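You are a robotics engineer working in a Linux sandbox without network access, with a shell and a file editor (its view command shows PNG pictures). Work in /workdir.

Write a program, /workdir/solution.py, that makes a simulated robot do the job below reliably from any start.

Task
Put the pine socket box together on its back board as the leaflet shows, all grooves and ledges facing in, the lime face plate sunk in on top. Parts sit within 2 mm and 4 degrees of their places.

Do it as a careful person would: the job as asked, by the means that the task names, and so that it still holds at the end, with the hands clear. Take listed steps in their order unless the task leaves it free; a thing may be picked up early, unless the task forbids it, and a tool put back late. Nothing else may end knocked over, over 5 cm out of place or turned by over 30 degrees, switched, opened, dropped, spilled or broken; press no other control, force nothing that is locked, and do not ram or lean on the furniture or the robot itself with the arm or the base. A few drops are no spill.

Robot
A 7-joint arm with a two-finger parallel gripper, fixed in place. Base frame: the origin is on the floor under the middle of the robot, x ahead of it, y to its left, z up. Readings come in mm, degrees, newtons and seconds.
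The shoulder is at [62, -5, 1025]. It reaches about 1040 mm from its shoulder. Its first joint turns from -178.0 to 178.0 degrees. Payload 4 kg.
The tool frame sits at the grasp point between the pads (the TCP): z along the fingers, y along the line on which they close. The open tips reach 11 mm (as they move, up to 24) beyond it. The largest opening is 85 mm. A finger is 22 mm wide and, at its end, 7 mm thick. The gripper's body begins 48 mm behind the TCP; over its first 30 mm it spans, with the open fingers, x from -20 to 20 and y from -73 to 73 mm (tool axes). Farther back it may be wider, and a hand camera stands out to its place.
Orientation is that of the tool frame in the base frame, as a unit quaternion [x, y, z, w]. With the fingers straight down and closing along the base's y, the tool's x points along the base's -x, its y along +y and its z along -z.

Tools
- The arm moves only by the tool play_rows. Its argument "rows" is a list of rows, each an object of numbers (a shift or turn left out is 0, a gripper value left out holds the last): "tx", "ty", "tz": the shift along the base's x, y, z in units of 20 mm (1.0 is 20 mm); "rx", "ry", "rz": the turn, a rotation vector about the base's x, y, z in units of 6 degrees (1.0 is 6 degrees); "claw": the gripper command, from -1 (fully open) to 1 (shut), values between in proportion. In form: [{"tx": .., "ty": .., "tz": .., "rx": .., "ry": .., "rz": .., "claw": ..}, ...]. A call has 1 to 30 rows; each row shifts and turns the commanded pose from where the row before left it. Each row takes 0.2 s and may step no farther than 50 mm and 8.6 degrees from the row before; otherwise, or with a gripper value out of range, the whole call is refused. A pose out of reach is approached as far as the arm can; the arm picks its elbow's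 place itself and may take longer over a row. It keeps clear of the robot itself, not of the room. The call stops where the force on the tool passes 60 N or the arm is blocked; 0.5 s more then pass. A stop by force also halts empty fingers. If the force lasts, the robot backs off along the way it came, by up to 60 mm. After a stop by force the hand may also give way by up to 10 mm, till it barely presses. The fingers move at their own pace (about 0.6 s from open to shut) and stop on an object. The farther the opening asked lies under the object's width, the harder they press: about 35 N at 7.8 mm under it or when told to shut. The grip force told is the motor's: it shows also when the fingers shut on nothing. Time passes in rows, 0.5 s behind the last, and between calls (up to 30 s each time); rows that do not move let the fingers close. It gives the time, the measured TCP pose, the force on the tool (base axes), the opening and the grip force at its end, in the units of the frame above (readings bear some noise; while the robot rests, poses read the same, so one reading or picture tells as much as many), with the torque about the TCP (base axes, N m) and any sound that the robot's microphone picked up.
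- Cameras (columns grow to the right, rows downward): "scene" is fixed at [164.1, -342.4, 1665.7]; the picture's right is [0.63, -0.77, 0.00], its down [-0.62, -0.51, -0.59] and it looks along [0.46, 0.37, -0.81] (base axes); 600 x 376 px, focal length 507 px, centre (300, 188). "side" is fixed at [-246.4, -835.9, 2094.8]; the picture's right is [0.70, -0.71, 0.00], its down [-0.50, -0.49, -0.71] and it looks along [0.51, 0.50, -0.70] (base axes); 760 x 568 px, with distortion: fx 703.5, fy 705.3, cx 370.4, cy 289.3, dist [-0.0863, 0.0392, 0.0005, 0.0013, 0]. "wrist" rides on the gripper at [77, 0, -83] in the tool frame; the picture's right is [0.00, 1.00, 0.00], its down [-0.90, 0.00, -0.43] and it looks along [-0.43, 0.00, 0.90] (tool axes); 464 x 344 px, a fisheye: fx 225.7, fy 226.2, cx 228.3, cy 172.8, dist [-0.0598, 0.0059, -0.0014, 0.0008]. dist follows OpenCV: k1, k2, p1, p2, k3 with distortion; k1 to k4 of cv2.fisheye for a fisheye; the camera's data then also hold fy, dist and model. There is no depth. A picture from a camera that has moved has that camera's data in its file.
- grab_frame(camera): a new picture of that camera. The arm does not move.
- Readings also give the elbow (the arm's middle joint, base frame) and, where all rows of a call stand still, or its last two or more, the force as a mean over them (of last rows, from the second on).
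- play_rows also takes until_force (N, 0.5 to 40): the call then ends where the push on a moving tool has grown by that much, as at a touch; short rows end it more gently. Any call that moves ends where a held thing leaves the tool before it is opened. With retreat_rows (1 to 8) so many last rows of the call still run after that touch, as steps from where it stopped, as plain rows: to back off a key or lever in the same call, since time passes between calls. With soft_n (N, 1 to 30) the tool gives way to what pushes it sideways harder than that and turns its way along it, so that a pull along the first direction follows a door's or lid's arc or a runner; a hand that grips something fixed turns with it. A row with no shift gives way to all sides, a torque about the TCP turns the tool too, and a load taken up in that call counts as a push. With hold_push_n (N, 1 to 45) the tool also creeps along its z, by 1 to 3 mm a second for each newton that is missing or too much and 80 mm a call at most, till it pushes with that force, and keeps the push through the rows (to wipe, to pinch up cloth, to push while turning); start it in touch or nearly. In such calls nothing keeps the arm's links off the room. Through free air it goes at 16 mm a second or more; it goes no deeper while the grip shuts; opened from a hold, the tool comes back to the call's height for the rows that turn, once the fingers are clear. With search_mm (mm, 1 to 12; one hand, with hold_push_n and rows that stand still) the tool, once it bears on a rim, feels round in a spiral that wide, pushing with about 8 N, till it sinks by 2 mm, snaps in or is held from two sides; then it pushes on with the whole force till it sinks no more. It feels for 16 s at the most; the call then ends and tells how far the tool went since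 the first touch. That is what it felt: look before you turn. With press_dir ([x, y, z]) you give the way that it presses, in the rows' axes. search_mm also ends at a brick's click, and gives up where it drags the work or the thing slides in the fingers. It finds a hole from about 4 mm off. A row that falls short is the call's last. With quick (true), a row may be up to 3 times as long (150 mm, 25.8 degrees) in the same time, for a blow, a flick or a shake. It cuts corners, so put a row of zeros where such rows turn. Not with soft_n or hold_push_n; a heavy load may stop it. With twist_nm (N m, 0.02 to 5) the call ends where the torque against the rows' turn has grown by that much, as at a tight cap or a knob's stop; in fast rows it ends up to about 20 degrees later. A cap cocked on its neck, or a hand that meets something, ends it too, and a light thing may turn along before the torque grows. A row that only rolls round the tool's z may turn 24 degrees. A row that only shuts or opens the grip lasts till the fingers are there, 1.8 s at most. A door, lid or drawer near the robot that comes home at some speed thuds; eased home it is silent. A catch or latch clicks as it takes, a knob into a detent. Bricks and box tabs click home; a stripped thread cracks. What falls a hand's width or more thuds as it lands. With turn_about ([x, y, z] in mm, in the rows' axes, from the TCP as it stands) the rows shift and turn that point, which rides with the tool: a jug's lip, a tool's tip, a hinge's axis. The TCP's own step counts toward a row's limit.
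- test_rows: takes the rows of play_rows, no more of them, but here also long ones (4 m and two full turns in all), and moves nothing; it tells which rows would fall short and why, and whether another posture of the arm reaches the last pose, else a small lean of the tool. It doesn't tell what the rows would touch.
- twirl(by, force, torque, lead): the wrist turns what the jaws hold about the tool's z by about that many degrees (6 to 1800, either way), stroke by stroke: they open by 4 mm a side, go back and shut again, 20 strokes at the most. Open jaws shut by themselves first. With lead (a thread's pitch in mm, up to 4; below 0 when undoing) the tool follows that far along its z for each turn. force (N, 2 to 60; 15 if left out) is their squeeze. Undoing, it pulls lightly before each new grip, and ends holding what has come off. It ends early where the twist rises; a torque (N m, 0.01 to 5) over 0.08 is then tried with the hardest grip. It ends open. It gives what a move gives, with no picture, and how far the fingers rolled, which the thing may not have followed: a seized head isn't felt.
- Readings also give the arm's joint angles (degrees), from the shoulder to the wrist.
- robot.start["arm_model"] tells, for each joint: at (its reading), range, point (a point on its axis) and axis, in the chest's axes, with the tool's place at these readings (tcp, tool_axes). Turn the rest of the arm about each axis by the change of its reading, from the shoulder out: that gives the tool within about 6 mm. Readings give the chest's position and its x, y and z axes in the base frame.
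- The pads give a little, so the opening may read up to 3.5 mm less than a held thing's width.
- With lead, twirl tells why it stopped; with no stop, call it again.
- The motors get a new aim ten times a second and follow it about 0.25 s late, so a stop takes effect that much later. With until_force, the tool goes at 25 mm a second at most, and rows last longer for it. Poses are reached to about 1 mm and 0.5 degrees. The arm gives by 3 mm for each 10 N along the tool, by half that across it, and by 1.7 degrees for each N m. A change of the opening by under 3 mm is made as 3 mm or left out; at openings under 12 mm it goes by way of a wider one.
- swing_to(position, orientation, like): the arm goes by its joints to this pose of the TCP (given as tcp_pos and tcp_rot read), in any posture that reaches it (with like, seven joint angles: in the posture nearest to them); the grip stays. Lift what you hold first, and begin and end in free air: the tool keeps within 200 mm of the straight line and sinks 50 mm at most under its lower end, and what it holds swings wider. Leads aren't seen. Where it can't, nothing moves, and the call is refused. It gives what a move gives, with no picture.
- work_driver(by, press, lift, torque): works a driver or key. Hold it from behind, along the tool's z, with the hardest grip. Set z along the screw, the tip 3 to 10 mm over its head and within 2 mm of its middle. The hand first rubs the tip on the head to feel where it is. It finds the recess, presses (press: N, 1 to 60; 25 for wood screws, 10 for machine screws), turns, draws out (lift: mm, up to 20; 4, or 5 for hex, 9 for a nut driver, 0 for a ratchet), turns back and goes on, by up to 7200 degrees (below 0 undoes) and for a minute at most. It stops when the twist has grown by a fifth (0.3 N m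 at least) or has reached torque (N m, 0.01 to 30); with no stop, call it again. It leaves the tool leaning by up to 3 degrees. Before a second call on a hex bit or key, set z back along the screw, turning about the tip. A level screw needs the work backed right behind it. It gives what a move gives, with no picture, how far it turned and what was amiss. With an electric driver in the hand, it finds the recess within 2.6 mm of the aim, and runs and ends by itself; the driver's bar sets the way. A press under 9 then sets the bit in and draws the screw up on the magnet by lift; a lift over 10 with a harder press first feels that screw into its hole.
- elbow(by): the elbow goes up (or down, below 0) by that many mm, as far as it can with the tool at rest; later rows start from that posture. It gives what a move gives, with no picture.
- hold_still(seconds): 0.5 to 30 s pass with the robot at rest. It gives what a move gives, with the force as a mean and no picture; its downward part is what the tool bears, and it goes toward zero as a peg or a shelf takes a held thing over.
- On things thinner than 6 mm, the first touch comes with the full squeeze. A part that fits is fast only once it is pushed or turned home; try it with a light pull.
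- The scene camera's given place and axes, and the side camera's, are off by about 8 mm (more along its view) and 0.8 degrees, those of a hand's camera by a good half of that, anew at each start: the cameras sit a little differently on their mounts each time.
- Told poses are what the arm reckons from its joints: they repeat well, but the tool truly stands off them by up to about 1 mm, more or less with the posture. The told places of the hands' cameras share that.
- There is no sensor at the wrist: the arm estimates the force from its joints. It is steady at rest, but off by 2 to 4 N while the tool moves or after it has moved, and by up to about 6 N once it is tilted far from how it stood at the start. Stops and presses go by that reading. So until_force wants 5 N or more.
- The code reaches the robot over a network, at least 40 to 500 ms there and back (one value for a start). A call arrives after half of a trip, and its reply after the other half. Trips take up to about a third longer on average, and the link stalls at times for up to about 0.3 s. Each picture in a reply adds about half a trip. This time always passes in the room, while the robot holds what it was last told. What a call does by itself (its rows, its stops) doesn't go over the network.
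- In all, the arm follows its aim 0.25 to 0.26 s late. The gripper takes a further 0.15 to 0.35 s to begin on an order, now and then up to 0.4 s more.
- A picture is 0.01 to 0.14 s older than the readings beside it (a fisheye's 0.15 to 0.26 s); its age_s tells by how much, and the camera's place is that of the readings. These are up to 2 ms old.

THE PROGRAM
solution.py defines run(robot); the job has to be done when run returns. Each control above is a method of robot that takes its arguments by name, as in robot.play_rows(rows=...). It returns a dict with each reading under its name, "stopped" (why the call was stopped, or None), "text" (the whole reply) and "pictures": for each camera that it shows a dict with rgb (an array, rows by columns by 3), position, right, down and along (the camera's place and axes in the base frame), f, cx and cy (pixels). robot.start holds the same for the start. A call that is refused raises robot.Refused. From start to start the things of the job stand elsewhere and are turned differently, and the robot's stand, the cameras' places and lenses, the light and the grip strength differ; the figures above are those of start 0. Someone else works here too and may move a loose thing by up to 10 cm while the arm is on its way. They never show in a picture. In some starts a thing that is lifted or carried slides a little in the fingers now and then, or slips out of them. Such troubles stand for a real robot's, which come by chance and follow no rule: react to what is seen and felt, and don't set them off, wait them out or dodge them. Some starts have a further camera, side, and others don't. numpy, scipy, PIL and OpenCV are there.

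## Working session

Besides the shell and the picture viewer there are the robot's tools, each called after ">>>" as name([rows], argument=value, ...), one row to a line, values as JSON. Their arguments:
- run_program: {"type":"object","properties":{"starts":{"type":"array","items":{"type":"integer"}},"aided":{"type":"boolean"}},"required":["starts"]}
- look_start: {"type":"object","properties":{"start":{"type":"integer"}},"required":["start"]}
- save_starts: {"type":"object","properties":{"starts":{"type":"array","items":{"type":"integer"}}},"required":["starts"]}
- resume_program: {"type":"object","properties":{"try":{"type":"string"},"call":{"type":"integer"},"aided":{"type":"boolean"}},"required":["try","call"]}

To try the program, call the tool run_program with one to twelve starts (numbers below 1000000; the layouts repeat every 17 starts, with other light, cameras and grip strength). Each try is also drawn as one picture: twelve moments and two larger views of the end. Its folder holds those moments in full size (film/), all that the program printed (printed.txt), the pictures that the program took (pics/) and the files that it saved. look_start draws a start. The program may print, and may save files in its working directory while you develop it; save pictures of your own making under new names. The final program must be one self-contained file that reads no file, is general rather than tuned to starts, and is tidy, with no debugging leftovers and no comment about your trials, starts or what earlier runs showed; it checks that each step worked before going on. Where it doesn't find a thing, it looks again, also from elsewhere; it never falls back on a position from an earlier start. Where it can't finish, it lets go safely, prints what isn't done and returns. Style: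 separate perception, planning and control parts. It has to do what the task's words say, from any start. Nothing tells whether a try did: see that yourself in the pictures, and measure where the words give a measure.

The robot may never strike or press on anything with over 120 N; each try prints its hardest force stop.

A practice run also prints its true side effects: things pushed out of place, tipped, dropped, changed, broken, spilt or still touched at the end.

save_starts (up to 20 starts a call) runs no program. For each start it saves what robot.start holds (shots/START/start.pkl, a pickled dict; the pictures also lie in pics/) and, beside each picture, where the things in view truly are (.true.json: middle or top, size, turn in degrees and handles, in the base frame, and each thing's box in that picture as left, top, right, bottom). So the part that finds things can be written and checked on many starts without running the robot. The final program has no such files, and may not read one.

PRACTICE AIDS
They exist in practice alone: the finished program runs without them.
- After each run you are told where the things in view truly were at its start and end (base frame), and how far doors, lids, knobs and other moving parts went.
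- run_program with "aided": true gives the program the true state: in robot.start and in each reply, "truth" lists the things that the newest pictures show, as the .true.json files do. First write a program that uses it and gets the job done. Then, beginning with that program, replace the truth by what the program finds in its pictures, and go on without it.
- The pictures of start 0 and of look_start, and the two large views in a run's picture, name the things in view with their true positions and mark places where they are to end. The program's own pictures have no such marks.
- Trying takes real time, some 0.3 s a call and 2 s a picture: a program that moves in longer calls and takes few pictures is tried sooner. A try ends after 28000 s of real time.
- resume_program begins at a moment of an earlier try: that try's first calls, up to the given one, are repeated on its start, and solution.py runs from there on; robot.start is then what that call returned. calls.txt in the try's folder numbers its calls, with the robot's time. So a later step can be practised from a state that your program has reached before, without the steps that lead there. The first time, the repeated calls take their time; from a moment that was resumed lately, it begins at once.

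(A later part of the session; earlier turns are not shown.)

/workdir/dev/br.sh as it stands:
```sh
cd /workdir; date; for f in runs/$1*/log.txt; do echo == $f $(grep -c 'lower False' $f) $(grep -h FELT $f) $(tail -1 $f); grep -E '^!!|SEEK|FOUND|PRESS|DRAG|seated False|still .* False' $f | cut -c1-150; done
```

>>> run_program(starts=[1,3,5,7,9,11,13,15], aided=true)

```text
start 1: the program ran to its end; ended at 1406 s after 634 calls; force stops 0; side effects: none; picture: runs/033_start1/film.png
truly, at the start (base frame, mm): dowel middle [453.0, 77.0, 759.0], turned -92.0 degrees; dowel middle [451.0, 37.0, 759.0], turned -92.0 degrees; dowel middle [450.0, -3.0, 759.0], turned -92.0 degrees; dowel middle [448.0, -43.0, 759.0], turned -92.0 degrees; long side middle [593.0, -225.0, 760.0], turned 12.0 degrees; end piece middle [393.0, 166.0, 760.0], turned 29.0 degrees; long side middle [567.0, -342.0, 760.0], turned 146.0 degrees; end piece middle [388.0, -84.0, 760.0], turned 163.0 degrees; lime face plate middle [434.0, 366.0, 754.0], turned -90.0 degrees; clip-in switch middle [405.0, -452.0, 750.0], turned -93.0 degrees; clip-in blank middle [500.0, -452.0, 748.0], turned -86.0 degrees; clip-in switch middle [310.0, -452.0, 750.0], turned -85.0 degrees; clip-in switch middle [405.0, -517.0, 750.0], turned -96.0 degrees; clip-in switch middle [500.0, -517.0, 750.0], turned -90.0 degrees; clip-in switch middle [310.0, -517.0, 750.0], turned -87.0 degrees; back board middle [570.0, -25.0, 749.0], turned -90.0 degrees
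truly, at the end (base frame, mm): dowel middle [604.0, -86.0, 761.0], turned 14.0 degrees; dowel middle [604.0, 34.0, 761.0], turned 147.0 degrees; dowel middle [537.0, -86.0, 761.0], turned -15.0 degrees; dowel middle [538.0, 34.0, 761.0], turned -165.0 degrees; long side middle [604.0, -26.0, 775.0], turned -90.0 degrees; end piece middle [571.0, -119.0, 775.0], turned -90.0 degrees; long side middle [538.0, -26.0, 775.0], turned 90.0 degrees; end piece middle [571.0, 66.0, 775.0], turned 90.0 degrees; lime face plate middle [572.0, -26.0, 794.0], turned 90.0 degrees; back board middle [570.0, -26.0, 749.0], turned -90.0 degrees; dowel block middle [450.0, 17.0, 746.0], turned -92.0 degrees; socket box leaflet middle [681.0, 335.0, 873.0], turned -90.0 degrees
truly, parts that move: brown carton right top flap turns from 90 (shut) to 0 (open) degrees: -0 at the start, -0 to -0 on the way, -0 at the end; brown carton right wall turns from 90 (shut) to 0 (open) degrees: 2 at the start, 2 to 2 on the way, 2 at the end
Trying again: the dowel has left the fingers.
Trying again: the long side has left the fingers.
Trying again: the end piece has left the fingers.
Trying again: the face plate has left the fingers.

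start 3: the program ran to its end; ended at 1619 s after 754 calls; force stops 0; side effects: none; picture: runs/033_start3/film.png
truly, at the start (base frame, mm): dowel middle [518.0, 193.0, 759.0], turned -100.0 degrees; dowel middle [511.0, 153.0, 759.0], turned -100.0 degrees; dowel middle [504.0, 114.0, 759.0], turned -100.0 degrees; dowel middle [497.0, 75.0, 759.0], turned -100.0 degrees; long side middle [618.0, -107.0, 760.0], turned -3.0 degrees; end piece middle [448.0, 215.0, 760.0], turned 170.0 degrees; long side middle [706.0, -168.0, 760.0], turned 177.0 degrees; end piece middle [460.0, -30.0, 760.0], turned 118.0 degrees; lime face plate middle [515.0, 503.0, 754.0], turned -62.0 degrees; clip-in blank middle [550.0, -302.0, 748.0], turned -86.0 degrees; clip-in switch middle [455.0, -302.0, 750.0], turned -93.0 degrees; clip-in switch middle [360.0, -302.0, 750.0], turned -85.0 degrees; dowel block middle [508.0, 134.0, 746.0], turned -100.0 degrees; clip-in switch middle [550.0, -367.0, 750.0], turned -90.0 degrees; back board middle [620.0, 125.0, 749.0], turned -90.0 degrees; clip-in switch middle [455.0, -367.0, 750.0], turned -96.0 degrees
truly, at the end (base frame, mm): dowel middle [655.0, 67.0, 761.0], turned 76.0 degrees; dowel middle [653.0, 187.0, 761.0], turned 149.0 degrees; dowel middle [588.0, 66.0, 761.0], turned -44.0 degrees; long side middle [654.0, 127.0, 775.0], turned -89.0 degrees; end piece middle [623.0, 34.0, 775.0], turned -89.0 degrees; long side middle [587.0, 126.0, 775.0], turned 91.0 degrees; end piece middle [619.0, 219.0, 775.0], turned 90.0 degrees; lime face plate middle [621.0, 126.0, 794.0], turned -89.0 degrees; back board middle [621.0, 126.0, 749.0], turned -90.0 degrees; dowel block middle [508.0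, 133.0, 746.0], turned -100.0 degrees; socket box leaflet middle [710.0, 487.0, 873.0], turned -94.0 degrees; plate rest middle [515.0, 503.0, 746.0], turned -62.0 degrees
Trying again: the dowel has left the fingers.
Trying again: the end piece has left the fingers.
Trying again: the end piece has left the fingers.
Trying again: the end piece has left the fingers.
Trying again: the face plate has left the fingers.

start 5: the program ran to its end; ended at 1435 s after 690 calls; force stops 0; side effects: bx end on the floor; picture: runs/033_start5/film.png
truly, at the start (base frame, mm): long side middle [726.0, -209.0, 760.0], turned -153.0 degrees; end piece middle [528.0, 348.0, 760.0], turned 174.0 degrees; long side middle [652.0, -333.0, 760.0], turned -170.0 degrees; end piece middle [606.0, 87.0, 760.0], turned 85.0 degrees; lime face plate middle [615.0, 267.0, 754.0], turned -100.0 degrees; clip-in switch middle [460.0, -452.0, 750.0], turned -85.0 degrees; clip-in switch middle [460.0, -517.0, 750.0], turned -87.0 degrees; clip-in switch middle [555.0, -452.0, 750.0], turned -93.0 degrees; clip-in switch middle [555.0, -517.0, 750.0], turned -96.0 degrees; blue fuse middle [430.0, -655.0, 753.0], turned -82.0 degrees; clip-in blank middle [650.0, -452.0, 748.0], turned -86.0 degrees
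truly, at the end (base frame, mm): long side middle [754.0, -24.0, 775.0], turned -90.0 degrees; end piece middle [572.0, 763.0, 6.0], turned -47.0 degrees; long side middle [688.0, -25.0, 775.0], turned 90.0 degrees; end piece middle [720.0, 68.0, 775.0], turned 91.0 degrees; lime face plate middle [615.0, 267.0, 754.0], turned -100.0 degrees; dowel block middle [594.0, -36.0, 746.0], turned -112.0 degrees; back board middle [720.0, -25.0, 749.0], turned -90.0 degrees; clip-in switch middle [555.0, -452.0, 750.0], turned -93.0 degrees; clip-in blank middle [650.0, -452.0, 748.0], turned -86.0 degrees; clip-in switch middle [460.0, -452.0, 750.0], turned -85.0 degrees; clip-in switch middle [555.0, -517.0, 750.0], turned -96.0 degrees; clip-in switch middle [650.0, -517.0, 750.0], turned -90.0 degrees; plate rest middle [615.0, 267.0, 746.0], turned -100.0 degrees; clip-in switch middle [460.0, -517.0, 750.0], turned -87.0 degrees
truly, parts that move: brown carton right top flap turns from 90 (shut) to 0 (open) degrees: -0 at the start, -0 to -0 on the way, -0 at the end; brown carton back top flap turns from 90 (shut) to 0 (open) degrees: 0 at the start, 0 to 0 on the way, 0 at the end; brown carton back wall turns from 90 (shut) to 0 (open) degrees: 178 at the start, 178 to 178 on the way, 178 at the end; brown carton right wall turns from 90 (shut) to 0 (open) degrees: 2 at the start, 2 to 2 on the way, 2 at the end; brown carton right bottom flap turns from 90 (shut) to 0 (open) degrees: -0 at the start, -0 to -0 on the way, -0 at the end; brown carton back bottom flap turns from 90 (shut) to 0 (open) degrees: 0 at the start, 0 to 0 on the way, 0 at the end
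Trying again: the dowel has left the fingers.
Trying again: the end piece has left the fingers.
Trying again: the fingers missed the end piece.
Not finished: the end piece was not found again. Not mounted: 1 x end piece, 1 x face plate.

start 7: the program ran to its end; ended at 1298 s after 657 calls; force stops 0; side effects: none; picture: runs/033_start7/film.png
truly, at the start (base frame, mm): long side middle [679.0, -279.0, 760.0], turned -14.0 degrees; end piece middle [617.0, 192.0, 760.0], turned -171.0 degrees; long side middle [580.0, -377.0, 760.0], turned -3.0 degrees; end piece middle [587.0, 64.0, 760.0], turned 147.0 degrees; lime face plate middle [523.0, 260.0, 754.0], turned -78.0 degrees; clip-in switch middle [410.0, -502.0, 750.0], turned -85.0 degrees; clip-in switch middle [410.0, -567.0, 750.0], turned -87.0 degrees; clip-in switch middle [505.0, -502.0, 750.0], turned -93.0 degrees; clip-in switch middle [505.0, -567.0, 750.0], turned -96.0 degrees; clip-in blank middle [600.0, -502.0, 748.0], turned -86.0 degrees; dowel block middle [531.0, -77.0, 746.0], turned -60.0 degrees; clip-in switch middle [600.0, -567.0, 750.0], turned -90.0 degrees; blue fuse middle [380.0, -705.0, 753.0], turned -82.0 degrees
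truly, at the end (base frame, mm): long side middle [632.0, -75.0, 776.0], turned 90.0 degrees; end piece middle [668.0, 17.0, 775.0], turned 89.0 degrees; long side middle [703.0, -75.0, 775.0], turned -89.0 degrees; end piece middle [669.0, -167.0, 775.0], turned -91.0 degrees; lime face plate middle [667.0, -62.0, 787.0], turned -89.0 degrees; dowel block middle [531.0, -77.0, 746.0], turned -60.0 degrees; clip-in switch middle [505.0, -502.0, 750.0], turned -93.0 degrees; clip-in switch middle [410.0, -502.0, 750.0], turned -85.0 degrees; clip-in blank middle [600.0, -502.0, 748.0], turned -86.0 degrees; back board middle [669.0, -75.0, 749.0], turned -90.0 degrees; clip-in switch middle [505.0, -567.0, 750.0], turned -96.0 degrees; clip-in switch middle [410.0, -567.0, 750.0], turned -87.0 degrees; clip-in switch middle [600.0, -567.0, 750.0], turned -90.0 degrees
truly, parts that move: brown carton right top flap turns from 90 (shut) to 0 (open) degrees: -0 at the start, -0 to -0 on the way, -0 at the end; brown carton back top flap turns from 90 (shut) to 0 (open) degrees: 0 at the start, 0 to 0 on the way, 0 at the end; brown carton back wall turns from 90 (shut) to 0 (open) degrees: 178 at the start, 178 to 178 on the way, 178 at the end; brown carton right wall turns from 90 (shut) to 0 (open) degrees: 2 at the start, 2 to 2 on the way, 2 at the end; brown carton right bottom flap turns from 90 (shut) to 0 (open) degrees: -0 at the start, -0 to -0 on the way, -0 at the end
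Trying again: the dowel has left the fingers.
Trying again: the long side has left the fingers.
Trying again: the face plate has left the fingers.
Not finished: the face plate was not found again. Not mounted: 1 x face plate.

start 9: the program ran to its end; ended at 1678 s after 693 calls; force stops 0; side effects: none; picture: runs/033_start9/film.png
truly, at the start (base frame, mm): dowel middle [580.0, 83.0, 759.0], turned -76.0 degrees; dowel middle [590.0, 45.0, 759.0], turned -76.0 degrees; dowel middle [600.0, 6.0, 759.0], turned -76.0 degrees; dowel middle [610.0, -33.0, 759.0], turned -76.0 degrees; long side middle [703.0, -258.0, 760.0], turned 177.0 degrees; end piece middle [670.0, 95.0, 760.0], turned 32.0 degrees; long side middle [683.0, -352.0, 760.0], turned -26.0 degrees; end piece middle [598.0, 155.0, 760.0], turned 86.0 degrees; lime face plate middle [620.0, 301.0, 754.0], turned -111.0 degrees; dowel block middle [595.0, 25.0, 746.0], turned -76.0 degrees; plate rest middle [620.0, 301.0, 746.0], turned -111.0 degrees
truly, at the end (base frame, mm): dowel middle [753.0, -134.0, 761.0], turned 15.0 degrees; dowel middle [752.0, -14.0, 761.0], turned 136.0 degrees; dowel middle [687.0, -135.0, 761.0], turned -30.0 degrees; dowel middle [687.0, -15.0, 761.0], turned -151.0 degrees; long side middle [687.0, -75.0, 775.0], turned 90.0 degrees; end piece middle [720.0, -166.0, 775.0], turned -89.0 degrees; long side middle [752.0, -74.0, 775.0], turned -90.0 degrees; end piece middle [719.0, 17.0, 775.0], turned 91.0 degrees; lime face plate middle [585.0, 196.0, 749.0], turned -116.0 degrees; dowel block middle [595.0, 25.0, 746.0], turned -76.0 degrees; plate rest middle [591.0, 243.0, 746.0], turned -116.0 degrees; back board middle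 [720.0, -75.0, 749.0], turned -90.0 degrees; socket box leaflet middle [823.0, 284.0, 873.0], turned -86.0 degrees
truly, parts that move: brown carton right top flap turns from 90 (shut) to 0 (open) degrees: -0 at the start, -0 to -0 on the way, -0 at the end; brown carton right wall turns from 90 (shut) to 0 (open) degrees: 2 at the start, 2 to 2 on the way, 2 at the end; brown carton back top flap turns from 90 (shut) to 0 (open) degrees: 0 at the start, 0 to 0 on the way, 0 at the end; brown carton back wall turns from 90 (shut) to 0 (open) degrees: 178 at the start, 178 to 178 on the way, 178 at the end
Trying again: the dowel has left the fingers.
Trying again: the long side has left the fingers.
Trying again: the end piece has left the fingers.
Trying again: the face plate has left the fingers.
Trying again: the face plate had no room for the fingers.
Not finished: the face plate was not found again. Not mounted: 1 x face plate.

start 11: the program ran to its end; ended at 3067 s after 1504 calls; force stops 0; side effects: none; picture: runs/033_start11/film.png
truly, at the start (base frame, mm): dowel middle [431.0, 13.0, 759.0], turned -76.0 degrees; dowel middle [440.0, -25.0, 759.0], turned -76.0 degrees; dowel middle [450.0, -64.0, 759.0], turned -76.0 degrees; dowel middle [460.0, -103.0, 759.0], turned -76.0 degrees; long side middle [482.0, -356.0, 760.0], turned 168.0 degrees; end piece middle [422.0, 155.0, 760.0], turned 15.0 degrees; long side middle [534.0, -261.0, 760.0], turned 156.0 degrees; end piece middle [380.0, 68.0, 760.0], turned -169.0 degrees; lime face plate middle [421.0, 328.0, 754.0], turned -102.0 degrees; back board middle [570.0, -75.0, 749.0], turned -90.0 degrees; dowel block middle [445.0, -45.0, 746.0], turned -76.0 degrees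; clip-in blank middle [500.0, -502.0, 748.0], turned -86.0 degrees; clip-in switch middle [405.0, -502.0, 750.0], turned -93.0 degrees; clip-in switch middle [310.0, -502.0, 750.0], turned -85.0 degrees
truly, at the end (base frame, mm): dowel middle [523.0, -135.0, 746.0], turned -160.0 degrees; dowel middle [493.0, -289.0, 743.0], turned -163.0 degrees; dowel middle [538.0, -134.0, 761.0], turned -75.0 degrees; dowel middle [538.0, -14.0, 761.0], turned -165.0 degrees; long side middle [538.0, -74.0, 775.0], turned 91.0 degrees; end piece middle [683.0, 26.0, 746.0], turned 79.0 degrees; long side middle [604.0, -75.0, 775.0], turned -89.0 degrees; end piece middle [380.0, 68.0, 760.0], turned -169.0 degrees; lime face plate middle [421.0, 328.0, 754.0], turned -102.0 degrees; back board middle [571.0, -74.0, 749.0], turned -90.0 degrees; dowel block middle [445.0, -44.0, 746.0], turned -76.0 degrees; socket box leaflet middle [674.0, 291.0, 873.0], turned -87.0 degrees
truly, parts that move: brown carton right top flap turns from 90 (shut) to 0 (open) degrees: -0 at the start, -0 to -0 on the way, -0 at the end
Trying again: the dowel has left the fingers.
Trying again: the dowel has left the fingers.
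Trying again: the dowel had no room for the fingers.
Trying again: the arm was stopped: out of reach.
Trying again: the arm was stopped: out of reach.
Trying again: the arm was stopped: out of reach.
Trying again: the dowel has left the fingers.
Trying again: the dowel has left the fingers.
Trying again: the long side has left the fingers.
Trying again: the long side had no room for the fingers.
Trying again: the long side has left the fingers.
Trying again: the long side had no room for the fingers.
Trying again: the end piece had no room for the fingers.
Trying again: the end piece had no room for the fingers.
Trying again: the end piece had no room for the fingers.
Not finished: there were too many setbacks. Not mounted: 2 x end piece, 1 x face plate.

start 13: the program ran to its end; ended at 2246 s after 929 calls; force stops 0; side effects: none; picture: runs/033_start13/film.png
truly, at the start (base frame, mm): long side middle [774.0, -290.0, 760.0], turned 174.0 degrees; end piece middle [630.0, 44.0, 760.0], turned 176.0 degrees; long side middle [629.0, -392.0, 760.0], turned -28.0 degrees; end piece middle [556.0, 80.0, 760.0], turned -85.0 degrees; lime face plate middle [602.0, 262.0, 754.0], turned -70.0 degrees; plate rest middle [602.0, 262.0, 746.0], turned -70.0 degrees
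truly, at the end (base frame, mm): long side middle [688.0, -76.0, 775.0], turned 90.0 degrees; end piece middle [721.0, 16.0, 775.0], turned 90.0 degrees; long side middle [754.0, -76.0, 775.0], turned -90.0 degrees; end piece middle [722.0, -169.0, 775.0], turned -90.0 degrees; lime face plate middle [721.0, -76.0, 794.0], turned -90.0 degrees; back board middle [721.0, -76.0, 749.0], turned -90.0 degrees; dowel block middle [566.0, -85.0, 746.0], turned -107.0 degrees; socket box leaflet middle [818.0, 285.0, 873.0], turned -95.0 degrees; plate rest middle [602.0, 262.0, 746.0], turned -70.0 degrees
truly, parts that move: brown carton right top flap turns from 90 (shut) to 0 (open) degrees: -0 at the start, -0 to -0 on the way, -0 at the end
Trying again: the dowel has left the fingers.
Trying again: the dowel has left the fingers.
Trying again: the long side has left the fingers.
Trying again: the long side has left the fingers.
Trying again: the long side has left the fingers.
Trying again: the end piece has left the fingers.
Trying again: the face plate has left the fingers.
Trying again: the face plate has left the fingers.

start 15: the program ran to its end; ended at 1574 s after 795 calls; force stops 0; side effects: none; picture: runs/033_start15/film.png
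truly, at the start (base frame, mm): dowel middle [492.0, -164.0, 759.0], turned -74.0 degrees; dowel middle [514.0, -241.0, 759.0], turned -74.0 degrees; long side middle [669.0, -329.0, 760.0], turned -5.0 degrees; end piece middle [502.0, 79.0, 760.0], turned -8.0 degrees; long side middle [517.0, -409.0, 760.0], turned -20.0 degrees; end piece middle [463.0, 170.0, 760.0], turned -59.0 degrees; lime face plate middle [545.0, 270.0, 754.0], turned -92.0 degrees; clip-in switch middle [360.0, -552.0, 750.0], turned -85.0 degrees; clip-in switch middle [360.0, -617.0, 750.0], turned -87.0 degrees; clip-in switch middle [455.0, -552.0, 750.0], turned -93.0 degrees; clip-in switch middle [455.0, -617.0, 750.0], turned -96.0 degrees; dowel block middle [497.0, -183.0, 746.0], turned -74.0 degrees; clip-in blank middle [550.0, -552.0, 748.0], turned -86.0 degrees; blue fuse middle [330.0, -755.0, 753.0], turned -82.0 degrees; clip-in switch middle [550.0, -617.0, 750.0], turned -90.0 degrees
truly, at the end (base frame, mm): dowel middle [655.0, -66.0, 761.0], turned 164.0 degrees; dowel middle [588.0, -65.0, 761.0], turned -106.0 degrees; long side middle [654.0, -126.0, 775.0], turned -91.0 degrees; end piece middle [620.0, -218.0, 775.0], turned -91.0 degrees; long side middle [587.0, -125.0, 775.0], turned 89.0 degrees; end piece middle [621.0, -33.0, 775.0], turned 89.0 degrees; lime face plate middle [621.0, -125.0, 794.0], turned 89.0 degrees; back board middle [621.0, -126.0, 749.0], turned -90.0 degrees; dowel block middle [497.0, -182.0, 746.0], turned -74.0 degrees; socket box leaflet middle [710.0, 231.0, 873.0], turned -94.0 degrees; plate rest middle [545.0, 270.0, 746.0], turned -92.0 degrees
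truly, parts that move: brown carton right top flap turns from 90 (shut) to 0 (open) degrees: -0 at the start, -0 to -0 on the way, -0 at the end
Trying again: the dowel has left the fingers.
Trying again: the dowel has left the fingers.
Trying again: the long side has left the fingers.
Trying again: the end piece has left the fingers.
```

```bash
sh /workdir/dev/br.sh 033 | grep -v "SEEK\|has left the fingers" | cut -c1-130
```

```text
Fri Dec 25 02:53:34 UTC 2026
== runs/033_start1/log.txt 0 FELT 754.50 seen 751.87 END calls 634 views 117 t=1405 real 1164 cpu 239 elb 37 q3 66
!! CHAOS dowel in insert gap 0.0
  FOUND [ 571.29  -26.63  769.66 -115.08   -0.      0.  ] | true-mine [-0.29 -0.37  0.34] yaw 85.1 tilt 0
!! CHAOS long side in insert gap 0.0
  FOUND [538.18 -25.52 774.63  89.87   0.1   -1.31] | true-mine [-0.18  0.52  0.37] yaw 0.1 tilt 0
  PRESS [-0.1  -0.48  0.2  -0.14 -0.01 -1.19]
!! CHAOS end piece in insert gap 0.0
  FOUND [442.61  -8.33 757.51  37.5    0.   -90.  ] | true-mine [0.39 0.33 0.49] yaw 81.2 tilt 90
!! CHAOS face plate in insert gap 0.0
  FOUND [433.75 362.29 753.5  -91.07  -0.     0.  ] | true-mine [ 0.25 -0.29  0.5 ] yaw 0.1 tilt 0
== runs/033_start11/log.txt 28 FELT 754.35 seen 752.58 END calls 1504 views 267 t=3067 real 2475 cpu 957 elb 100 q3 71
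!! CHAOS dowel in insert gap 0.0
  FOUND [537.27 -14.75 760.38  89.98   1.47  -1.31] | true-mine [-0.27 -0.25  0.62] yaw 105.0 tilt 0
  PRESS [ 0.07 -0.05  0.03  0.02  1.48 -1.29]
  FOUND [588.33 -75.5  753.06 179.38 -89.92   0.  ] | true-mine [-0.33  1.5   4.94] yaw 88.6 tilt 90
  DRAG [588.33 -75.5  753.06 179.38 -89.92   0.  ]
  DRAGGED to [678.33 -75.5  753.06 179.38 -89.92   0.  ]
!! Setback #168 v35 t=380 the dowel had no room for the fingers
  FOUND [ 613.04  -71.07  757.5   -30.1   -69.09 -180.  ] | true-mine [-0.04  0.07 -0.5 ] yaw 88.1 tilt 110
!! Setback #209 v44 t=502 the arm was stopped: out of reach
!! Setback #211 v44 t=510 the arm was stopped: out of reach
!! Setback #213 v44 t=519 the arm was stopped: out of reach
  FOUND [ 538.94 -135.67  757.75  -57.99  -90.      0.  ] | true-mine [ 0.06 -0.33  0.25] yaw -90.0 tilt 90
  FOUND [499.05 119.59 743.36  98.6   82.96  -0.  ] | true-mine [-0.05  0.41 -0.36] yaw 88.4 tilt 90
!! CHAOS long side in insert gap 0.0
  FOUND [603.88 -73.59 775.2  -90.16  -0.06   0.3 ] | true-mine [ 0.12 -0.41 -0.2 ] yaw 0.2 tilt 0
  PRESS [-0.17  0.53  0.7   0.07 -0.11  0.04]
!! CHAOS end piece in insert gap 12.0
  still long side False 0.46/585
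  seated False v147 [ 0.04  0.15  0.87  0.4   0.23 -0.57] 0.39/299 0.41/319 0.38/240 | true-mine [ 23.39  45.69 -21.36] yaw 179.5 
  still long side False 0.40/1246
  seated False v149 [-1.61  2.51 -3.75 -0.32  1.48  1.16] 0.35/485 0.39/631 0.34/486 | true-mine [ 23.43  45.72 -21.39] yaw 179.5 
!! UNSEATED ['long side', 'end piece']
  FOUND [ 642.72  -77.07  752.57  -92.61    0.   -106.06] | true-mine [-0.72  0.07  0.43] yaw 179.6 tilt 108
  FOUND [ 594.63   64.31  753.03    1.09    0.1  -101.66] | true-mine [-0.63 -0.31 -0.03] yaw -0.6 tilt 102
  DRAG [ 641.91  -76.98  750.64  -92.69    1.32 -108.15]
  DRAGGED to [ 686.91 -154.92  750.64  -92.69    1.32 -108.15]
!! Setback #972 v165 t=1804 the long side had no room for the fingers
  FOUND [ 685.11 -147.69  746.35  -85.52    0.    -90.  ] | true-mine [-0.11 -0.31  0.65] yaw -0.5 tilt 90
  seated False v191 [ 0.72 -0.6  -1.89  0.75 -5.81 -0.57] 0.50/676 0.49/691 0.43/722 | true-mine [-7.49 51.55  5.04] yaw 3.4 tilt 
  seated False v193 [-0.44 -0.21 -1.87  0.45 -4.99 -0.92] 0.42/1275 0.45/1275 0.42/1354 | true-mine [-7.41 51.57  5.08] yaw 3.4 ti
!! UNSEATED ['long side']
  FOUND [597.73 -21.67 779.5  -85.95   2.57   0.37] | true-mine [-0.73 -0.33  0.5 ] yaw -0.0 tilt 3
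  FOUND [627.99  57.44 750.6  166.73  -6.97 108.25] | true-mine [0.01 0.56 0.4 ] yaw 123.5 tilt 92
  FOUND [ 642.13  -76.89  752.77  -92.9    -0.1  -106.63] | true-mine [-0.13 -0.11  0.23] yaw 179.6 tilt 108
  DRAG [ 641.3   -77.35  751.04  -92.99    1.67 -108.85]
  DRAGGED to [ 686.3  -155.29  751.04  -92.99    1.67 -108.85]
!! Setback #1232 v218 t=2379 the long side had no room for the fingers
  FOUND [ 685.51 -146.7   746.35  -88.4     0.    -90.  ] | true-mine [-0.51 -0.3   0.65] yaw 0.1 tilt 90
  DRAG [628.12  59.05 750.68 -10.67   8.73 -91.77]
  DRAGGED to [697.07   1.2  750.68 -10.67   8.73 -91.77]
!! Setback #1398 v247 t=2753 the end piece had no room for the fingers
  FOUND [631.21  57.42 750.69 -12.66   9.77 -89.25] | true-mine [-0.21 -0.42  0.31] yaw 4.1 tilt 90
  DRAG [631.27  57.47 751.   -12.39   9.6  -88.47]
  DRAGGED to [700.21  -0.38 751.   -12.39   9.6  -88.47]
!! Setback #1457 v257 t=2918 the end piece had no room for the fingers
  FOUND [636.81  59.56 748.25 -13.17   4.45 -89.18] | true-mine [ 0.19 -0.56  0.75] yaw 4.7 tilt 89
  DRAG [636.71  59.48 748.28 -12.88   4.6  -88.54]
  DRAGGED to [705.65   1.63 748.28 -12.88   4.6  -88.54]
!! Setback #1503 v267 t=3064 the end piece had no room for the fingers
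!! Stuck #1503 v267 t=3064 there were too many setbacks
== runs/033_start13/log.txt 0 FELT 755.65 seen 757.24 END calls 929 views 181 t=2245 real 1821 cpu 533 elb 52 q3 49
  FOUND [684.1  -89.67 770.67 122.46   0.     0.  ] | true-mine [-0.1   0.67 -0.67] yaw 117.5 tilt 0
  FOUND [722.08 -76.26 770.71 173.43   0.     0.  ] | true-mine [-0.08  0.26 -0.71] yaw 173.6 tilt 0
!! CHAOS long side in insert gap 0.0
  FOUND [ 746.73 -236.04  747.65  170.67    0.    -90.  ] | true-mine [ 0.27  0.04 -0.65] yaw -31.4 tilt 90
  FOUND [ 587.41 -286.52  747.65   88.95   -0.    -90.  ] | true-mine [-0.41  0.52 -0.65] yaw 148.9 tilt 90
  FOUND [ 593.22 -284.06  747.65   90.13   -0.    -90.  ] | true-mine [-0.22  0.06 -0.65] yaw 113.5 tilt 90
!! CHAOS end piece in insert gap 0.0
  FOUND [ 601.01   93.4   746.65 -155.55    0.     90.  ] | true-mine [-1.01  0.6  -0.65] yaw 80.4 tilt 90
  FOUND [720.38 -69.38 797.78 -89.92   0.    -0.  ] | true-mine [-0.38  0.38 -0.78] yaw -0.1 tilt 0
!! CHAOS face plate in insert gap 0.0
  FOUND [721.58 -76.82 795.27 -90.31   0.03   0.27] | true-mine [-0.58  0.82 -1.27] yaw 0.3 tilt 0
  PRESS [ -0.26   0.15   0.62 179.62   0.03   0.11]
== runs/033_start15/log.txt 11 FELT 753.55 seen 754.46 END calls 795 views 137 t=1574 real 1437 cpu 308 elb 50 q3 66
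  FOUND [ 611.21 -132.08  768.63  123.04    0.      0.  ] | true-mine [0.79 0.08 1.37] yaw 72.0 tilt 0
  FOUND [ 610.69 -132.15  768.66  -88.05   -0.      0.  ] | true-mine [0.31 0.15 1.34] yaw 53.0 tilt 0
!! CHAOS long side in insert gap 0.0
  FOUND [ 653.74 -126.52  774.02  -89.9     0.08    0.23] | true-mine [0.26 0.52 0.98] yaw -0.1 tilt 0
  PRESS [0.73 0.02 0.43 0.49 0.08 0.16]
!! CHAOS end piece in insert gap 0.0
  FOUND [ 442.29   -1.59  744.55 -120.48    0.    -90.  ] | true-mine [ 0.71 -0.41  1.45] yaw -14.0 tilt 90
== runs/033_start3/log.txt 1 FELT 754.85 seen 754.80 END calls 754 views 139 t=1619 real 1505 cpu 381 elb 45 q3 62
!! CHAOS dowel in gauge gap 0.0
  FOUND [590.49 145.99 769.95 -87.72  -0.     0.  ] | true-mine [-0.49  0.01  0.05] yaw 80.7 tilt 0
  FOUND [546.3  161.36 757.85 111.25  -0.    90.  ] | true-mine [-0.3   0.64 -0.85] yaw 8.1 tilt 92
!! CHAOS end piece in set_down gap 0.0
  FOUND [ 448.43  334.63  745.85 -136.67    0.     90.  ] | true-mine [-0.43  0.37  0.15] yaw 51.9 tilt 90
  FOUND [451.64 330.97 745.85  95.    -0.    90.  ] | true-mine [-0.64  0.03  0.15] yaw -154.9 tilt 90
!! CHAOS face plate in insert gap 0.0
  FOUND [496.71 261.08 749.13 104.58   4.    -2.15] | true-mine [ 0.29 -0.08 -0.13] yaw -179.7 tilt 4
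== runs/033_start5/log.txt 0 FELT 754.30 seen 755.03 END calls 690 views 139 t=1435 real 1475 cpu 409 elb 50 q3 88
!! CHAOS dowel in gauge gap 0.0
  FOUND [671.34 -35.19 766.78 159.74   0.     0.  ] | true-mine [ 0.66  0.19 -1.78] yaw 140.3 tilt 0
  still dowel False 0.62/91
!! CHAOS end piece in insert gap 0.0
  FOUND [526.51 250.2  745.3  118.94   0.   -90.  ] | true-mine [ 0.49 -0.2   0.7 ] yaw -8.0 tilt 90
!! Setback #486 v88 t=893 the fingers missed the end piece
!! Stuck #689 v139 t=1411 the end piece was not found again
== runs/033_start7/log.txt 0 FELT 754.25 seen 754.28 END calls 657 views 123 t=1298 real 1221 cpu 276 elb 41 q3 65
!! CHAOS dowel in insert gap 0.0
  FOUND [ 636.23 -136.22  761.5   -90.03   -0.44   -0.51] | true-mine [ 0.77  1.22 -0.5 ] yaw 118.0 tilt 0
  PRESS [   0.49   -0.05    1.14 -179.99   -0.34   -0.51]
!! CHAOS long side in insert gap 0.0
  FOUND [626.88 -71.78 770.85  62.88  -9.31 -78.53] | true-mine [1.12 1.78 0.15] yaw 38.7 tilt 79
!! CHAOS face plate in insert gap 0.0
!! Stuck #656 v123 t=1283 the face plate was not found again
== runs/033_start9/log.txt 0 FELT 754.25 seen 754.39 END calls 693 views 151 t=1678 real 1476 cpu 376 elb 31 q3 62
!! CHAOS dowel in gauge gap 0.0
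  FOUND [ 612.56   49.36  754.25 -146.59    0.      0.  ] | true-mine [0.44 0.64 0.75] yaw 81.6 tilt 0
  still dowel False 0.60/92
!! CHAOS long side in insert gap 0.0
  FOUND [686.13 -75.01 774.43  90.42   0.11  -0.8 ] | true-mine [-0.13  0.01  0.57] yaw -0.4 tilt 0
  PRESS [-0.73 -0.29  0.2   0.36  0.01 -0.76]
!! CHAOS end piece in insert gap 0.0
  FOUND [717.51  17.25 774.99   1.14   0.46   0.45] | true-mine [ 0.49 -0.25  0.01] yaw -0.1 tilt 0
  PRESS [-0.61 -0.17  0.89  0.64  0.55  0.55]
!! CHAOS face plate in insert gap 0.0
  FOUND [ 625.02  272.01  748.88 -109.56   -0.26  -13.94] | true-mine [-0.02 -0.01  0.12] yaw -0.4 tilt 14
  DRAG [ 625.02  272.01  748.88 -109.56   -0.26  -13.94]
  DRAGGED to [ 580.02  194.07  748.88 -109.56   -0.26  -13.94]
!! Setback #524 v101 t=1193 the face plate had no room for the fingers
!! Stuck #692 v151 t=1659 the face plate was not found again
```

```bash
cd /workdir && grep -vE '^    (#|find|hunt)|home_in|  box' runs/033_start11/log.txt | cut -c1-175 | awk '/#168/{p=1} p' | sed -n 1,112p
```

```text
!! Setback #168 v35 t=380 the dowel had no room for the fingers
  RECOVER #168 held None gap 0.0 None
MOUNT dowel #169 t=385 q=[-15.  53. -20.  59.  17.  71. 117.]
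  SEEK dowel #169 v35
  FOUND [ 613.04  -71.07  757.5   -30.1   -69.09 -180.  ] | true-mine [-0.04  0.07 -0.5 ] yaw 88.1 tilt 110
  spot dowel True moved [-0.35  0.03 -0.19 -0.  ] | true-mine [ 0.24 -0.06 -0.24] yaw 88.0 tilt 110
!! Setback #209 v44 t=502 the arm was stopped: out of reach
  RECOVER #209 held None gap 23.6 None
MOUNT dowel #210 t=503 q=[-16.  49. -18.  32.   4. 118. -27.]
!! Setback #211 v44 t=510 the arm was stopped: out of reach
  RECOVER #211 held None gap 23.6 None
MOUNT dowel #212 t=511 q=[-16.  49. -18.  31.   4. 118. -27.]
!! Setback #213 v44 t=519 the arm was stopped: out of reach
  RECOVER #213 held None gap 23.6 None
MOUNT dowel #214 t=520 q=[-14.  48. -11.  31.   0. 118. -25.]
  spot dowel True moved [ 1.27  0.36  1.41 -0.01] | true-mine [-1.11  1.14 -0.93] yaw 88.3 tilt 110
  spot dowel True moved [ 1.23  2.62 -0.71  0.01] | true-mine [ 0.4   3.28 -2.33] yaw 87.6 tilt 110
  pick #221 cost 24.9 w6/24 low True final False at [609.15 -72.4  783.81 150.41 -19.83  -0.16]
  hold v46 [-0.8  -0.01 -0.3   0.21 -0.46  0.  ] 0.73/43 [10.23 -0.32 -4.09 -0.3  -0.53 -0.  ] 0.38/52 | true-mine [ 2.22 -1.25  5.41] yaw 30.9 tilt 105
  SETDOWN [688.5    6.5  742.35  90.    90.     0.  ]
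  hold v47 [ 0.03 -0.07  2.   -0.03 -0.41 -0.  ] 0.76/41 [ 0.02 -0.07  2.01 -0.03 -0.4  -0.  ] 0.76/41 | true-mine [-0.27 -3.53  5.75] yaw 119.9 tilt 85
  hold v48 [ 0.18 -0.04  0.13  0.19 -0.07  0.  ] 0.83/41 [ 1.05 -0.05  0.67  0.18 -0.72  0.  ] 0.83/41 | true-mine [-0.37 -3.66  6.12] yaw 120.5 tilt 85
  down 3.5 [-3.45  0.03 -0.09  0.08 -0.19 -0.03]
  felt -3.45
  release [  80.75 -118.1   -12.08   32.66   89.79   32.68] [-1.1 -0.7 -0.8]
  spot dowel True moved [ 0.    1.36 -1.73  0.  ] | true-mine [0.79 0.16 0.65] yaw 89.7 tilt 90
  spot dowel True moved [ 0.    0.38  0.07 -0.  ] | true-mine [1.17 0.09 0.65] yaw 90.2 tilt 90
  pick #256 cost 12.7 w6/24 low True final True at [686.76 -15.27 764.72 -90.19  45.     0.  ]
  hold v51 [-0.9   0.07  0.16 -0.07  1.64  0.  ] 0.91/30 [-0.6   0.07  0.12 -0.06  1.71  0.  ] 0.91/30 | true-mine [ 0.33  0.25 -0.05] yaw -89.7 tilt 89
  down 0.6 [-0.18 -0.38  0.58 -0.01  0.02 -0.01]
  felt -0.58
  hold v52 [ 2.26 -0.25  0.01 -0.05  0.13  0.  ] 0.78/30 | true-mine [-0.93  1.47  0.78] yaw -18.0 tilt 1
  felt -0.25
  lower False [ 0.81  0.08  9.   -0.24 -0.33 -0.02]
  felt -0.02
  lower False [ 0.46  0.22  9.    0.07 -0.25  0.15]
  felt 0.08
  lower False [-0.05  0.22  9.    0.19 -0.25  0.25]
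  felt -0.17
  lower False [ 0.18  0.37  9.    0.02 -0.38  0.08]
  down -0.2 [-0.3   0.1  -0.2  -0.07  0.1  -0.03]
  felt 0.20
  hold v57 [ 0.09 -0.52  0.    0.11  0.24 -0.  ] 0.60/44 | true-mine [-1.34  2.51  1.02] yaw -16.9 tilt 3
  felt -0.03
  lower False [ 0.65 -0.28  9.    0.04 -0.42 -0.25]
  felt 0.04
  lower False [ 0.52  0.34  9.   -0.2  -0.57  0.07]
  felt 0.06
  lower False [-0.07  0.38  9.   -0.06 -0.18 -0.03]
  felt 0.55
  lower False [ 0.72  0.18  9.   -0.24 -0.29  0.08]
  down -0.1 [ 0.3   0.53 -0.11  0.06 -0.04 -0.17]
  felt 0.11
  hold v62 [-2.09  0.25  0.    0.14  0.73 -0.  ] 0.59/28 | true-mine [-1.05  2.42  0.72] yaw -17.0 tilt 12
  felt -0.07
  lower False [-0.17  0.46  9.   -0.14 -0.28  0.17]
  felt 0.41
  lower False [-0.11 -0.04  9.   -0.27 -0.2   0.17]
  felt 0.84
  lower False [ 0.36 -0.16  9.   -0.22 -0.11 -0.  ]
  felt 0.44
  lower False [ 0.76 -0.34  9.    0.09 -0.54  0.1 ]
  down -0.2 [-0.32 -0.25 -0.22  0.09  0.03  0.06]
  felt 0.23
  hold v67 [-3.47  0.18 -0.01  0.05  0.25 -0.  ] 0.72/28 | true-mine [-1.22  1.91  0.22] yaw -17.0 tilt 26
  felt 0.35
  lower False [ 0.31  0.8   9.   -0.13 -0.17  0.18]
  felt 1.23
  lower False [-0.42  0.32  9.   -0.11  0.16  0.24]
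  felt 0.49
  lower False [ 0.06  0.24  9.    0.21 -0.13  0.13]
!! Setback #432 v72 t=851 the dowel has left the fingers
  RECOVER #432 held None gap 0.0 None
MOUNT dowel #433 t=854 q=[ 17.  35.   6. 122.  85.  42.  31.]
  SEEK dowel #433 v72
  FOUND [ 538.94 -135.67  757.75  -57.99  -90.      0.  ] | true-mine [ 0.06 -0.33  0.25] yaw -90.0 tilt 90
  spot dowel True moved [ 0.   -0.67 -1.11  0.  ] | true-mine [0.04 0.96 0.25] yaw -93.3 tilt 90
  spot dowel True moved [-0.    1.14  0.38 -0.  ] | true-mine [-0.67 -0.01  0.25] yaw -89.7 tilt 90
  pick #456 cost 25.3 w6/24 low True final False at [ 539.67 -135.99  779.44  121.75   -0.      0.  ]
  hold v78 [-0.07  0.07  0.4   0.31 -0.21 -0.  ] 0.72/29 [  2.29   0.13   0.68   0.36 -10.75   0.03] 0.75/27 | true-mine [-0.12  0.38  0.38] yaw 90.3 tilt 90
  SETDOWN [488.5  186.5  742.35  90.    90.     0.  ]
!! Setback #470 v79 t=931 the dowel has left the fingers
  RECOVER #470 held None gap 0.0 None
MOUNT dowel #471 t=933 q=[ 36.  33.  26.  99. -18.  52. -89.]
  SEEK dowel #471 v79
  FOUND [499.05 119.59 743.36  98.6   82.96  -0.  ] | true-mine [-0.05  0.41 -0.36] yaw 88.4 tilt 90
  spot dowel True moved [ 0.1   0.07 -1.27 -0.04] | true-mine [-0.17  1.66 -0.1 ] yaw 88.8 tilt 90
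  spot dowel True moved [-0.31  0.15 -0.28  0.03] | true-mine [-0.07  2.   -0.37] yaw 89.5 tilt 90
  pick #495 cost 9.4 w6/24 low True final True at [496.96 134.59 768.42 -82.39 -36.7   -0.19]
  hold v85 [-0.5  -0.1  -0.12 -0.09 -2.91 -0.  ] 0.67/26 [ 1.38  0.09 -2.48 -0.12  9.9   0.01] 0.62/28 | true-mine [-0.37  1.73 -0.39] yaw 87.5 tilt 90
  down -0.6 [ 1.85  0.28 -0.59  0.24  0.04 -0.04]
  felt 0.59
  hold v86 [-0.61 -0.04  0.    0.18  1.74 -0.  ] 0.64/26 | true-mine [-0.34 -2.5   1.61] yaw 17.9 tilt 169
  down 1.9 [-0.42 -0.18  1.92 -0.19 -0.17  0.17]
  lower True [-0.42 -0.18  1.92 -0.19 -0.17  0.17]
  release [-59.58  33.18   7.92 179.81  -0.17   0.17] [ 0.6 -1.9 -0.7]
  still dowel True 0.74/92
  seated True v89 [-0.2  -0.03 -0.68 -1.45 -0.78  0.02] 0.82/88 0.82/88 | true-mine [-0.29 -0.16  0.88] yaw -165.0 tilt 180
MOUNT dowel #535 t=1049 q=[-15.  35. -10.  92.   8.  54.   2.]
  spot dowel block True moved [-0.09  0.08  0.    0.02] | true-mine [ 0.43 -0.14  0.65] yaw -179.9 tilt 0
  spot dowel block True moved [-0.16 -0.36 -0.    0.01] | true-mine [ 0.04 -0.07  0.65] yaw -179.9 tilt 0
  pick #541 cost 1.7 w6/24 low False final True at [ 442.43  -23.95  782.47 -166.11   -8.      0.  ]
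  down -0.2 [-0.38  0.05 -0.24 -0.19  0.23  0.21]
  felt 0.24
  hold v92 [ 0.22 -0.08 -0.   -0.   -0.06 -0.  ] 0.60/27 | true-mine [-0.37  0.32  0.32] yaw 90.2 tilt 0
  down -0.1 [ 0.16 -0.19 -0.11 -0.16  0.03  0.24]
  lower True [ 0.16 -0.19 -0.11 -0.16  0.03  0.24]
  release [ 60.05 -33.24   5.89 -30.16   0.03   0.24] [ 1.5 -1.8  0.4]
  still dowel True 0.79/92
  still dowel True 0.79/88
  seated True v95 [-0.05 -0.12  0.86  0.97  1.44  0.01] 0.77/92 0.77/92 | true-mine [-0.13  0.02  0.42] yaw 59.9 tilt 0
MOUNT dowel #574 t=1108 q=[ 0. 34. 14. 93. -9. 54. 17.]
```

```bash
cd /workdir && grep -vE '^    (#|find|hunt)|home_in|  box' runs/033_start11/log.txt | cut -c1-165 | awk '/#574/{p=1} p' | sed -n 1,32p; echo ...;  grep -vE '^    (#|find|hunt)|home_in|  box' runs/033_start11/log.txt | cut -c1-165 | sed -n 2,30p
```

```text
MOUNT dowel #574 t=1108 q=[ 0. 34. 14. 93. -9. 54. 17.]
  spot dowel block True moved [ 0.12 -0.02  0.   -0.01] | true-mine [ 0.04 -0.19  0.65] yaw -179.9 tilt 0
  spot dowel block True moved [-0.43  0.25 -0.    0.02] | true-mine [0.18 0.29 0.65] yaw -179.9 tilt 0
  pick #580 cost 1.9 w6/24 low False final True at [ 432.67   14.52  782.47 -166.1    -8.      0.  ]
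  down 0.0 [ 0.11  0.05  0.04 -0.3   0.21  0.18]
  felt -0.04
  hold v98 [ 0.72 -0.11 -0.   -0.   -0.04 -0.  ] 0.62/27 | true-mine [-1.14  0.97  1.3 ] yaw 90.0 tilt 0
  down -0.2 [ 0.41 -0.18 -0.22 -0.08  0.16 -0.07]
  lower True [ 0.41 -0.18 -0.22 -0.08  0.16 -0.07]
  release [ -60.45  -33.05    5.78 -150.08    0.16   -0.07] [ 0.5 -2.3  1. ]
  still dowel True 0.74/92
  still dowel True 0.82/92
  still dowel True 0.75/92
  seated True v101 [ 0.25  0.11  1.05 -0.94  0.89  0.01] 0.77/92 0.77/92 | true-mine [ 0.09 -0.3   0.58] yaw -60.0 tilt 0
MOUNT long side #612 t=1163 q=[-2. 34. 11. 93. -8. 53. 15.]
  spot long side True moved [0.25 0.49 0.   0.08] | true-mine [-0.31 -0.29  0.65] yaw -0.4 tilt 0
  spot long side True moved [ 0.02  0.33 -0.    0.04] | true-mine [-0.58  0.37  0.65] yaw 0.2 tilt 0
  spot long side True moved [-0.05 -0.03 -0.   -0.1 ] | true-mine [-0.36 -0.29  0.65] yaw -0.3 tilt 0
  spot long side True moved [ 0.19 -0.16  0.   -0.06] | true-mine [-0.25 -0.52  0.65] yaw -0.2 tilt 0
  pick #636 cost 1.0 w14/38 low False final True at [ 547.98 -266.53  783.53  156.23    0.     -0.  ]
  hold v108 [-0.21 -0.11 -0.45  0.02  0.24  0.1 ] 0.84/126 [ 0.25  0.1   2.09  0.67 -1.46  0.09] 0.81/122 | true-mine [ 0.31 -0.48  0.7 ] yaw -0.2 tilt 0
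  hold v109 [ 0.03  0.04 -0.42  0.15 -0.15 -0.06] 0.86/128 [ 0.01  0.02 -0.68  0.11 -0.06 -0.07] 0.86/128 | true-mine [-0.13  0.14  1.65] yaw 0.1 tilt 1
  hold v110 [ 0.06  0.02  0.26  0.07  0.03 -0.04] 0.83/126 [ 0.04 -0.01  0.    0.01  0.12 -0.05] 0.82/128 | true-mine [-0.31  0.    1.49] yaw 0.2 tilt 0
!! CHAOS long side in insert gap 0.0
!! Setback #661 v111 t=1250 the long side has left the fingers
  RECOVER #661 held None gap 0.0 None
MOUNT long side #662 t=1252 q=[-15.  42. -16.  80.  13.  60.  86.]
  SEEK long side #662 v111
  FOUND [603.88 -73.59 775.2  -90.16  -0.06   0.3 ] | true-mine [ 0.12 -0.41 -0.2 ] yaw 0.2 tilt 0
  PRESS [-0.17  0.53  0.7   0.07 -0.11  0.04]
  still dowel True 0.81/92
  still dowel True 0.79/88
...
survey [570.4  -74.61 754.35  89.98  -0.    -0.02] [ 0.62  2.3   0.92 -0.09  0.49  0.31] [('dowel block', array([445., -44., 104.])), ('face plate', array([421., 329
MOUNT dowel #67 t=136 q=[ 60.  34.  14.  86.  10.  48. -56.]
  spot dowel block True moved [ 0.08 -0.2  -0.   -0.02] | true-mine [-0.18 -0.8   0.65] yaw -179.9 tilt 0
  spot dowel block True moved [ 0.02 -0.1   0.   -0.04] | true-mine [-0.28 -0.84  0.65] yaw -179.9 tilt 0
  pick #74 cost 1.6 w6/24 low False final True at [ 459.67 -102.41  782.64 -166.12    0.      0.  ]
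  down -0.5 [-0.49 -0.22 -0.49 -0.08  0.05  0.11]
  felt 0.49
  hold v18 [ 0.64  0.01 -0.    0.   -0.03  0.  ] 0.52/23 | true-mine [-0.11 -0.33  0.96] yaw 76.1 tilt 0
!! CHAOS dowel in insert gap 0.0
!! Setback #91 v19 t=200 the dowel has left the fingers
  RECOVER #91 held None gap 0.0 None
MOUNT dowel #92 t=207 q=[ 13.  35.  23.  96. -16.  53. -44.]
  SEEK dowel #92 v19
  FOUND [537.27 -14.75 760.38  89.98   1.47  -1.31] | true-mine [-0.27 -0.25  0.62] yaw 105.0 tilt 0
  PRESS [ 0.07 -0.05  0.03  0.02  1.48 -1.29]
  seated True v24 [ 0.09 -0.04  0.39  1.36  0.6   0.02] 0.81/92 0.81/92 | true-mine [-0.38 -0.51  0.65] yaw 104.9 tilt 0
MOUNT dowel #114 t=249 q=[-3. 34.  9. 93. -6. 54. 14.]
  spot dowel block True moved [0.58 0.21 0.   0.07] | true-mine [ 0.06 -0.35  0.65] yaw -179.9 tilt 0
  spot dowel block True moved [-0.02  0.33  0.   -0.08] | true-mine [ 0.38 -0.24  0.65] yaw -179.9 tilt 0
  pick #120 cost 1.7 w6/24 low False final True at [ 451.68  -62.61  782.47 -166.14   -8.      0.  ]
!! Setback #129 v27 t=271 the dowel has left the fingers
  RECOVER #129 held None gap 0.0 None
MOUNT dowel #130 t=274 q=[-6. 40. -4. 83. 11. 61. 57.]
  SEEK dowel #130 v27
  FOUND [588.33 -75.5  753.06 179.38 -89.92   0.  ] | true-mine [-0.33  1.5   4.94] yaw 88.6 tilt 90
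  DRAG [588.33 -75.5  753.06 179.38 -89.92   0.  ]
  DRAGGED to [678.33 -75.5  753.06 179.38 -89.92   0.  ]
!! Setback #168 v35 t=380 the dowel had no room for the fingers
  RECOVER #168 held None gap 0.0 None
```

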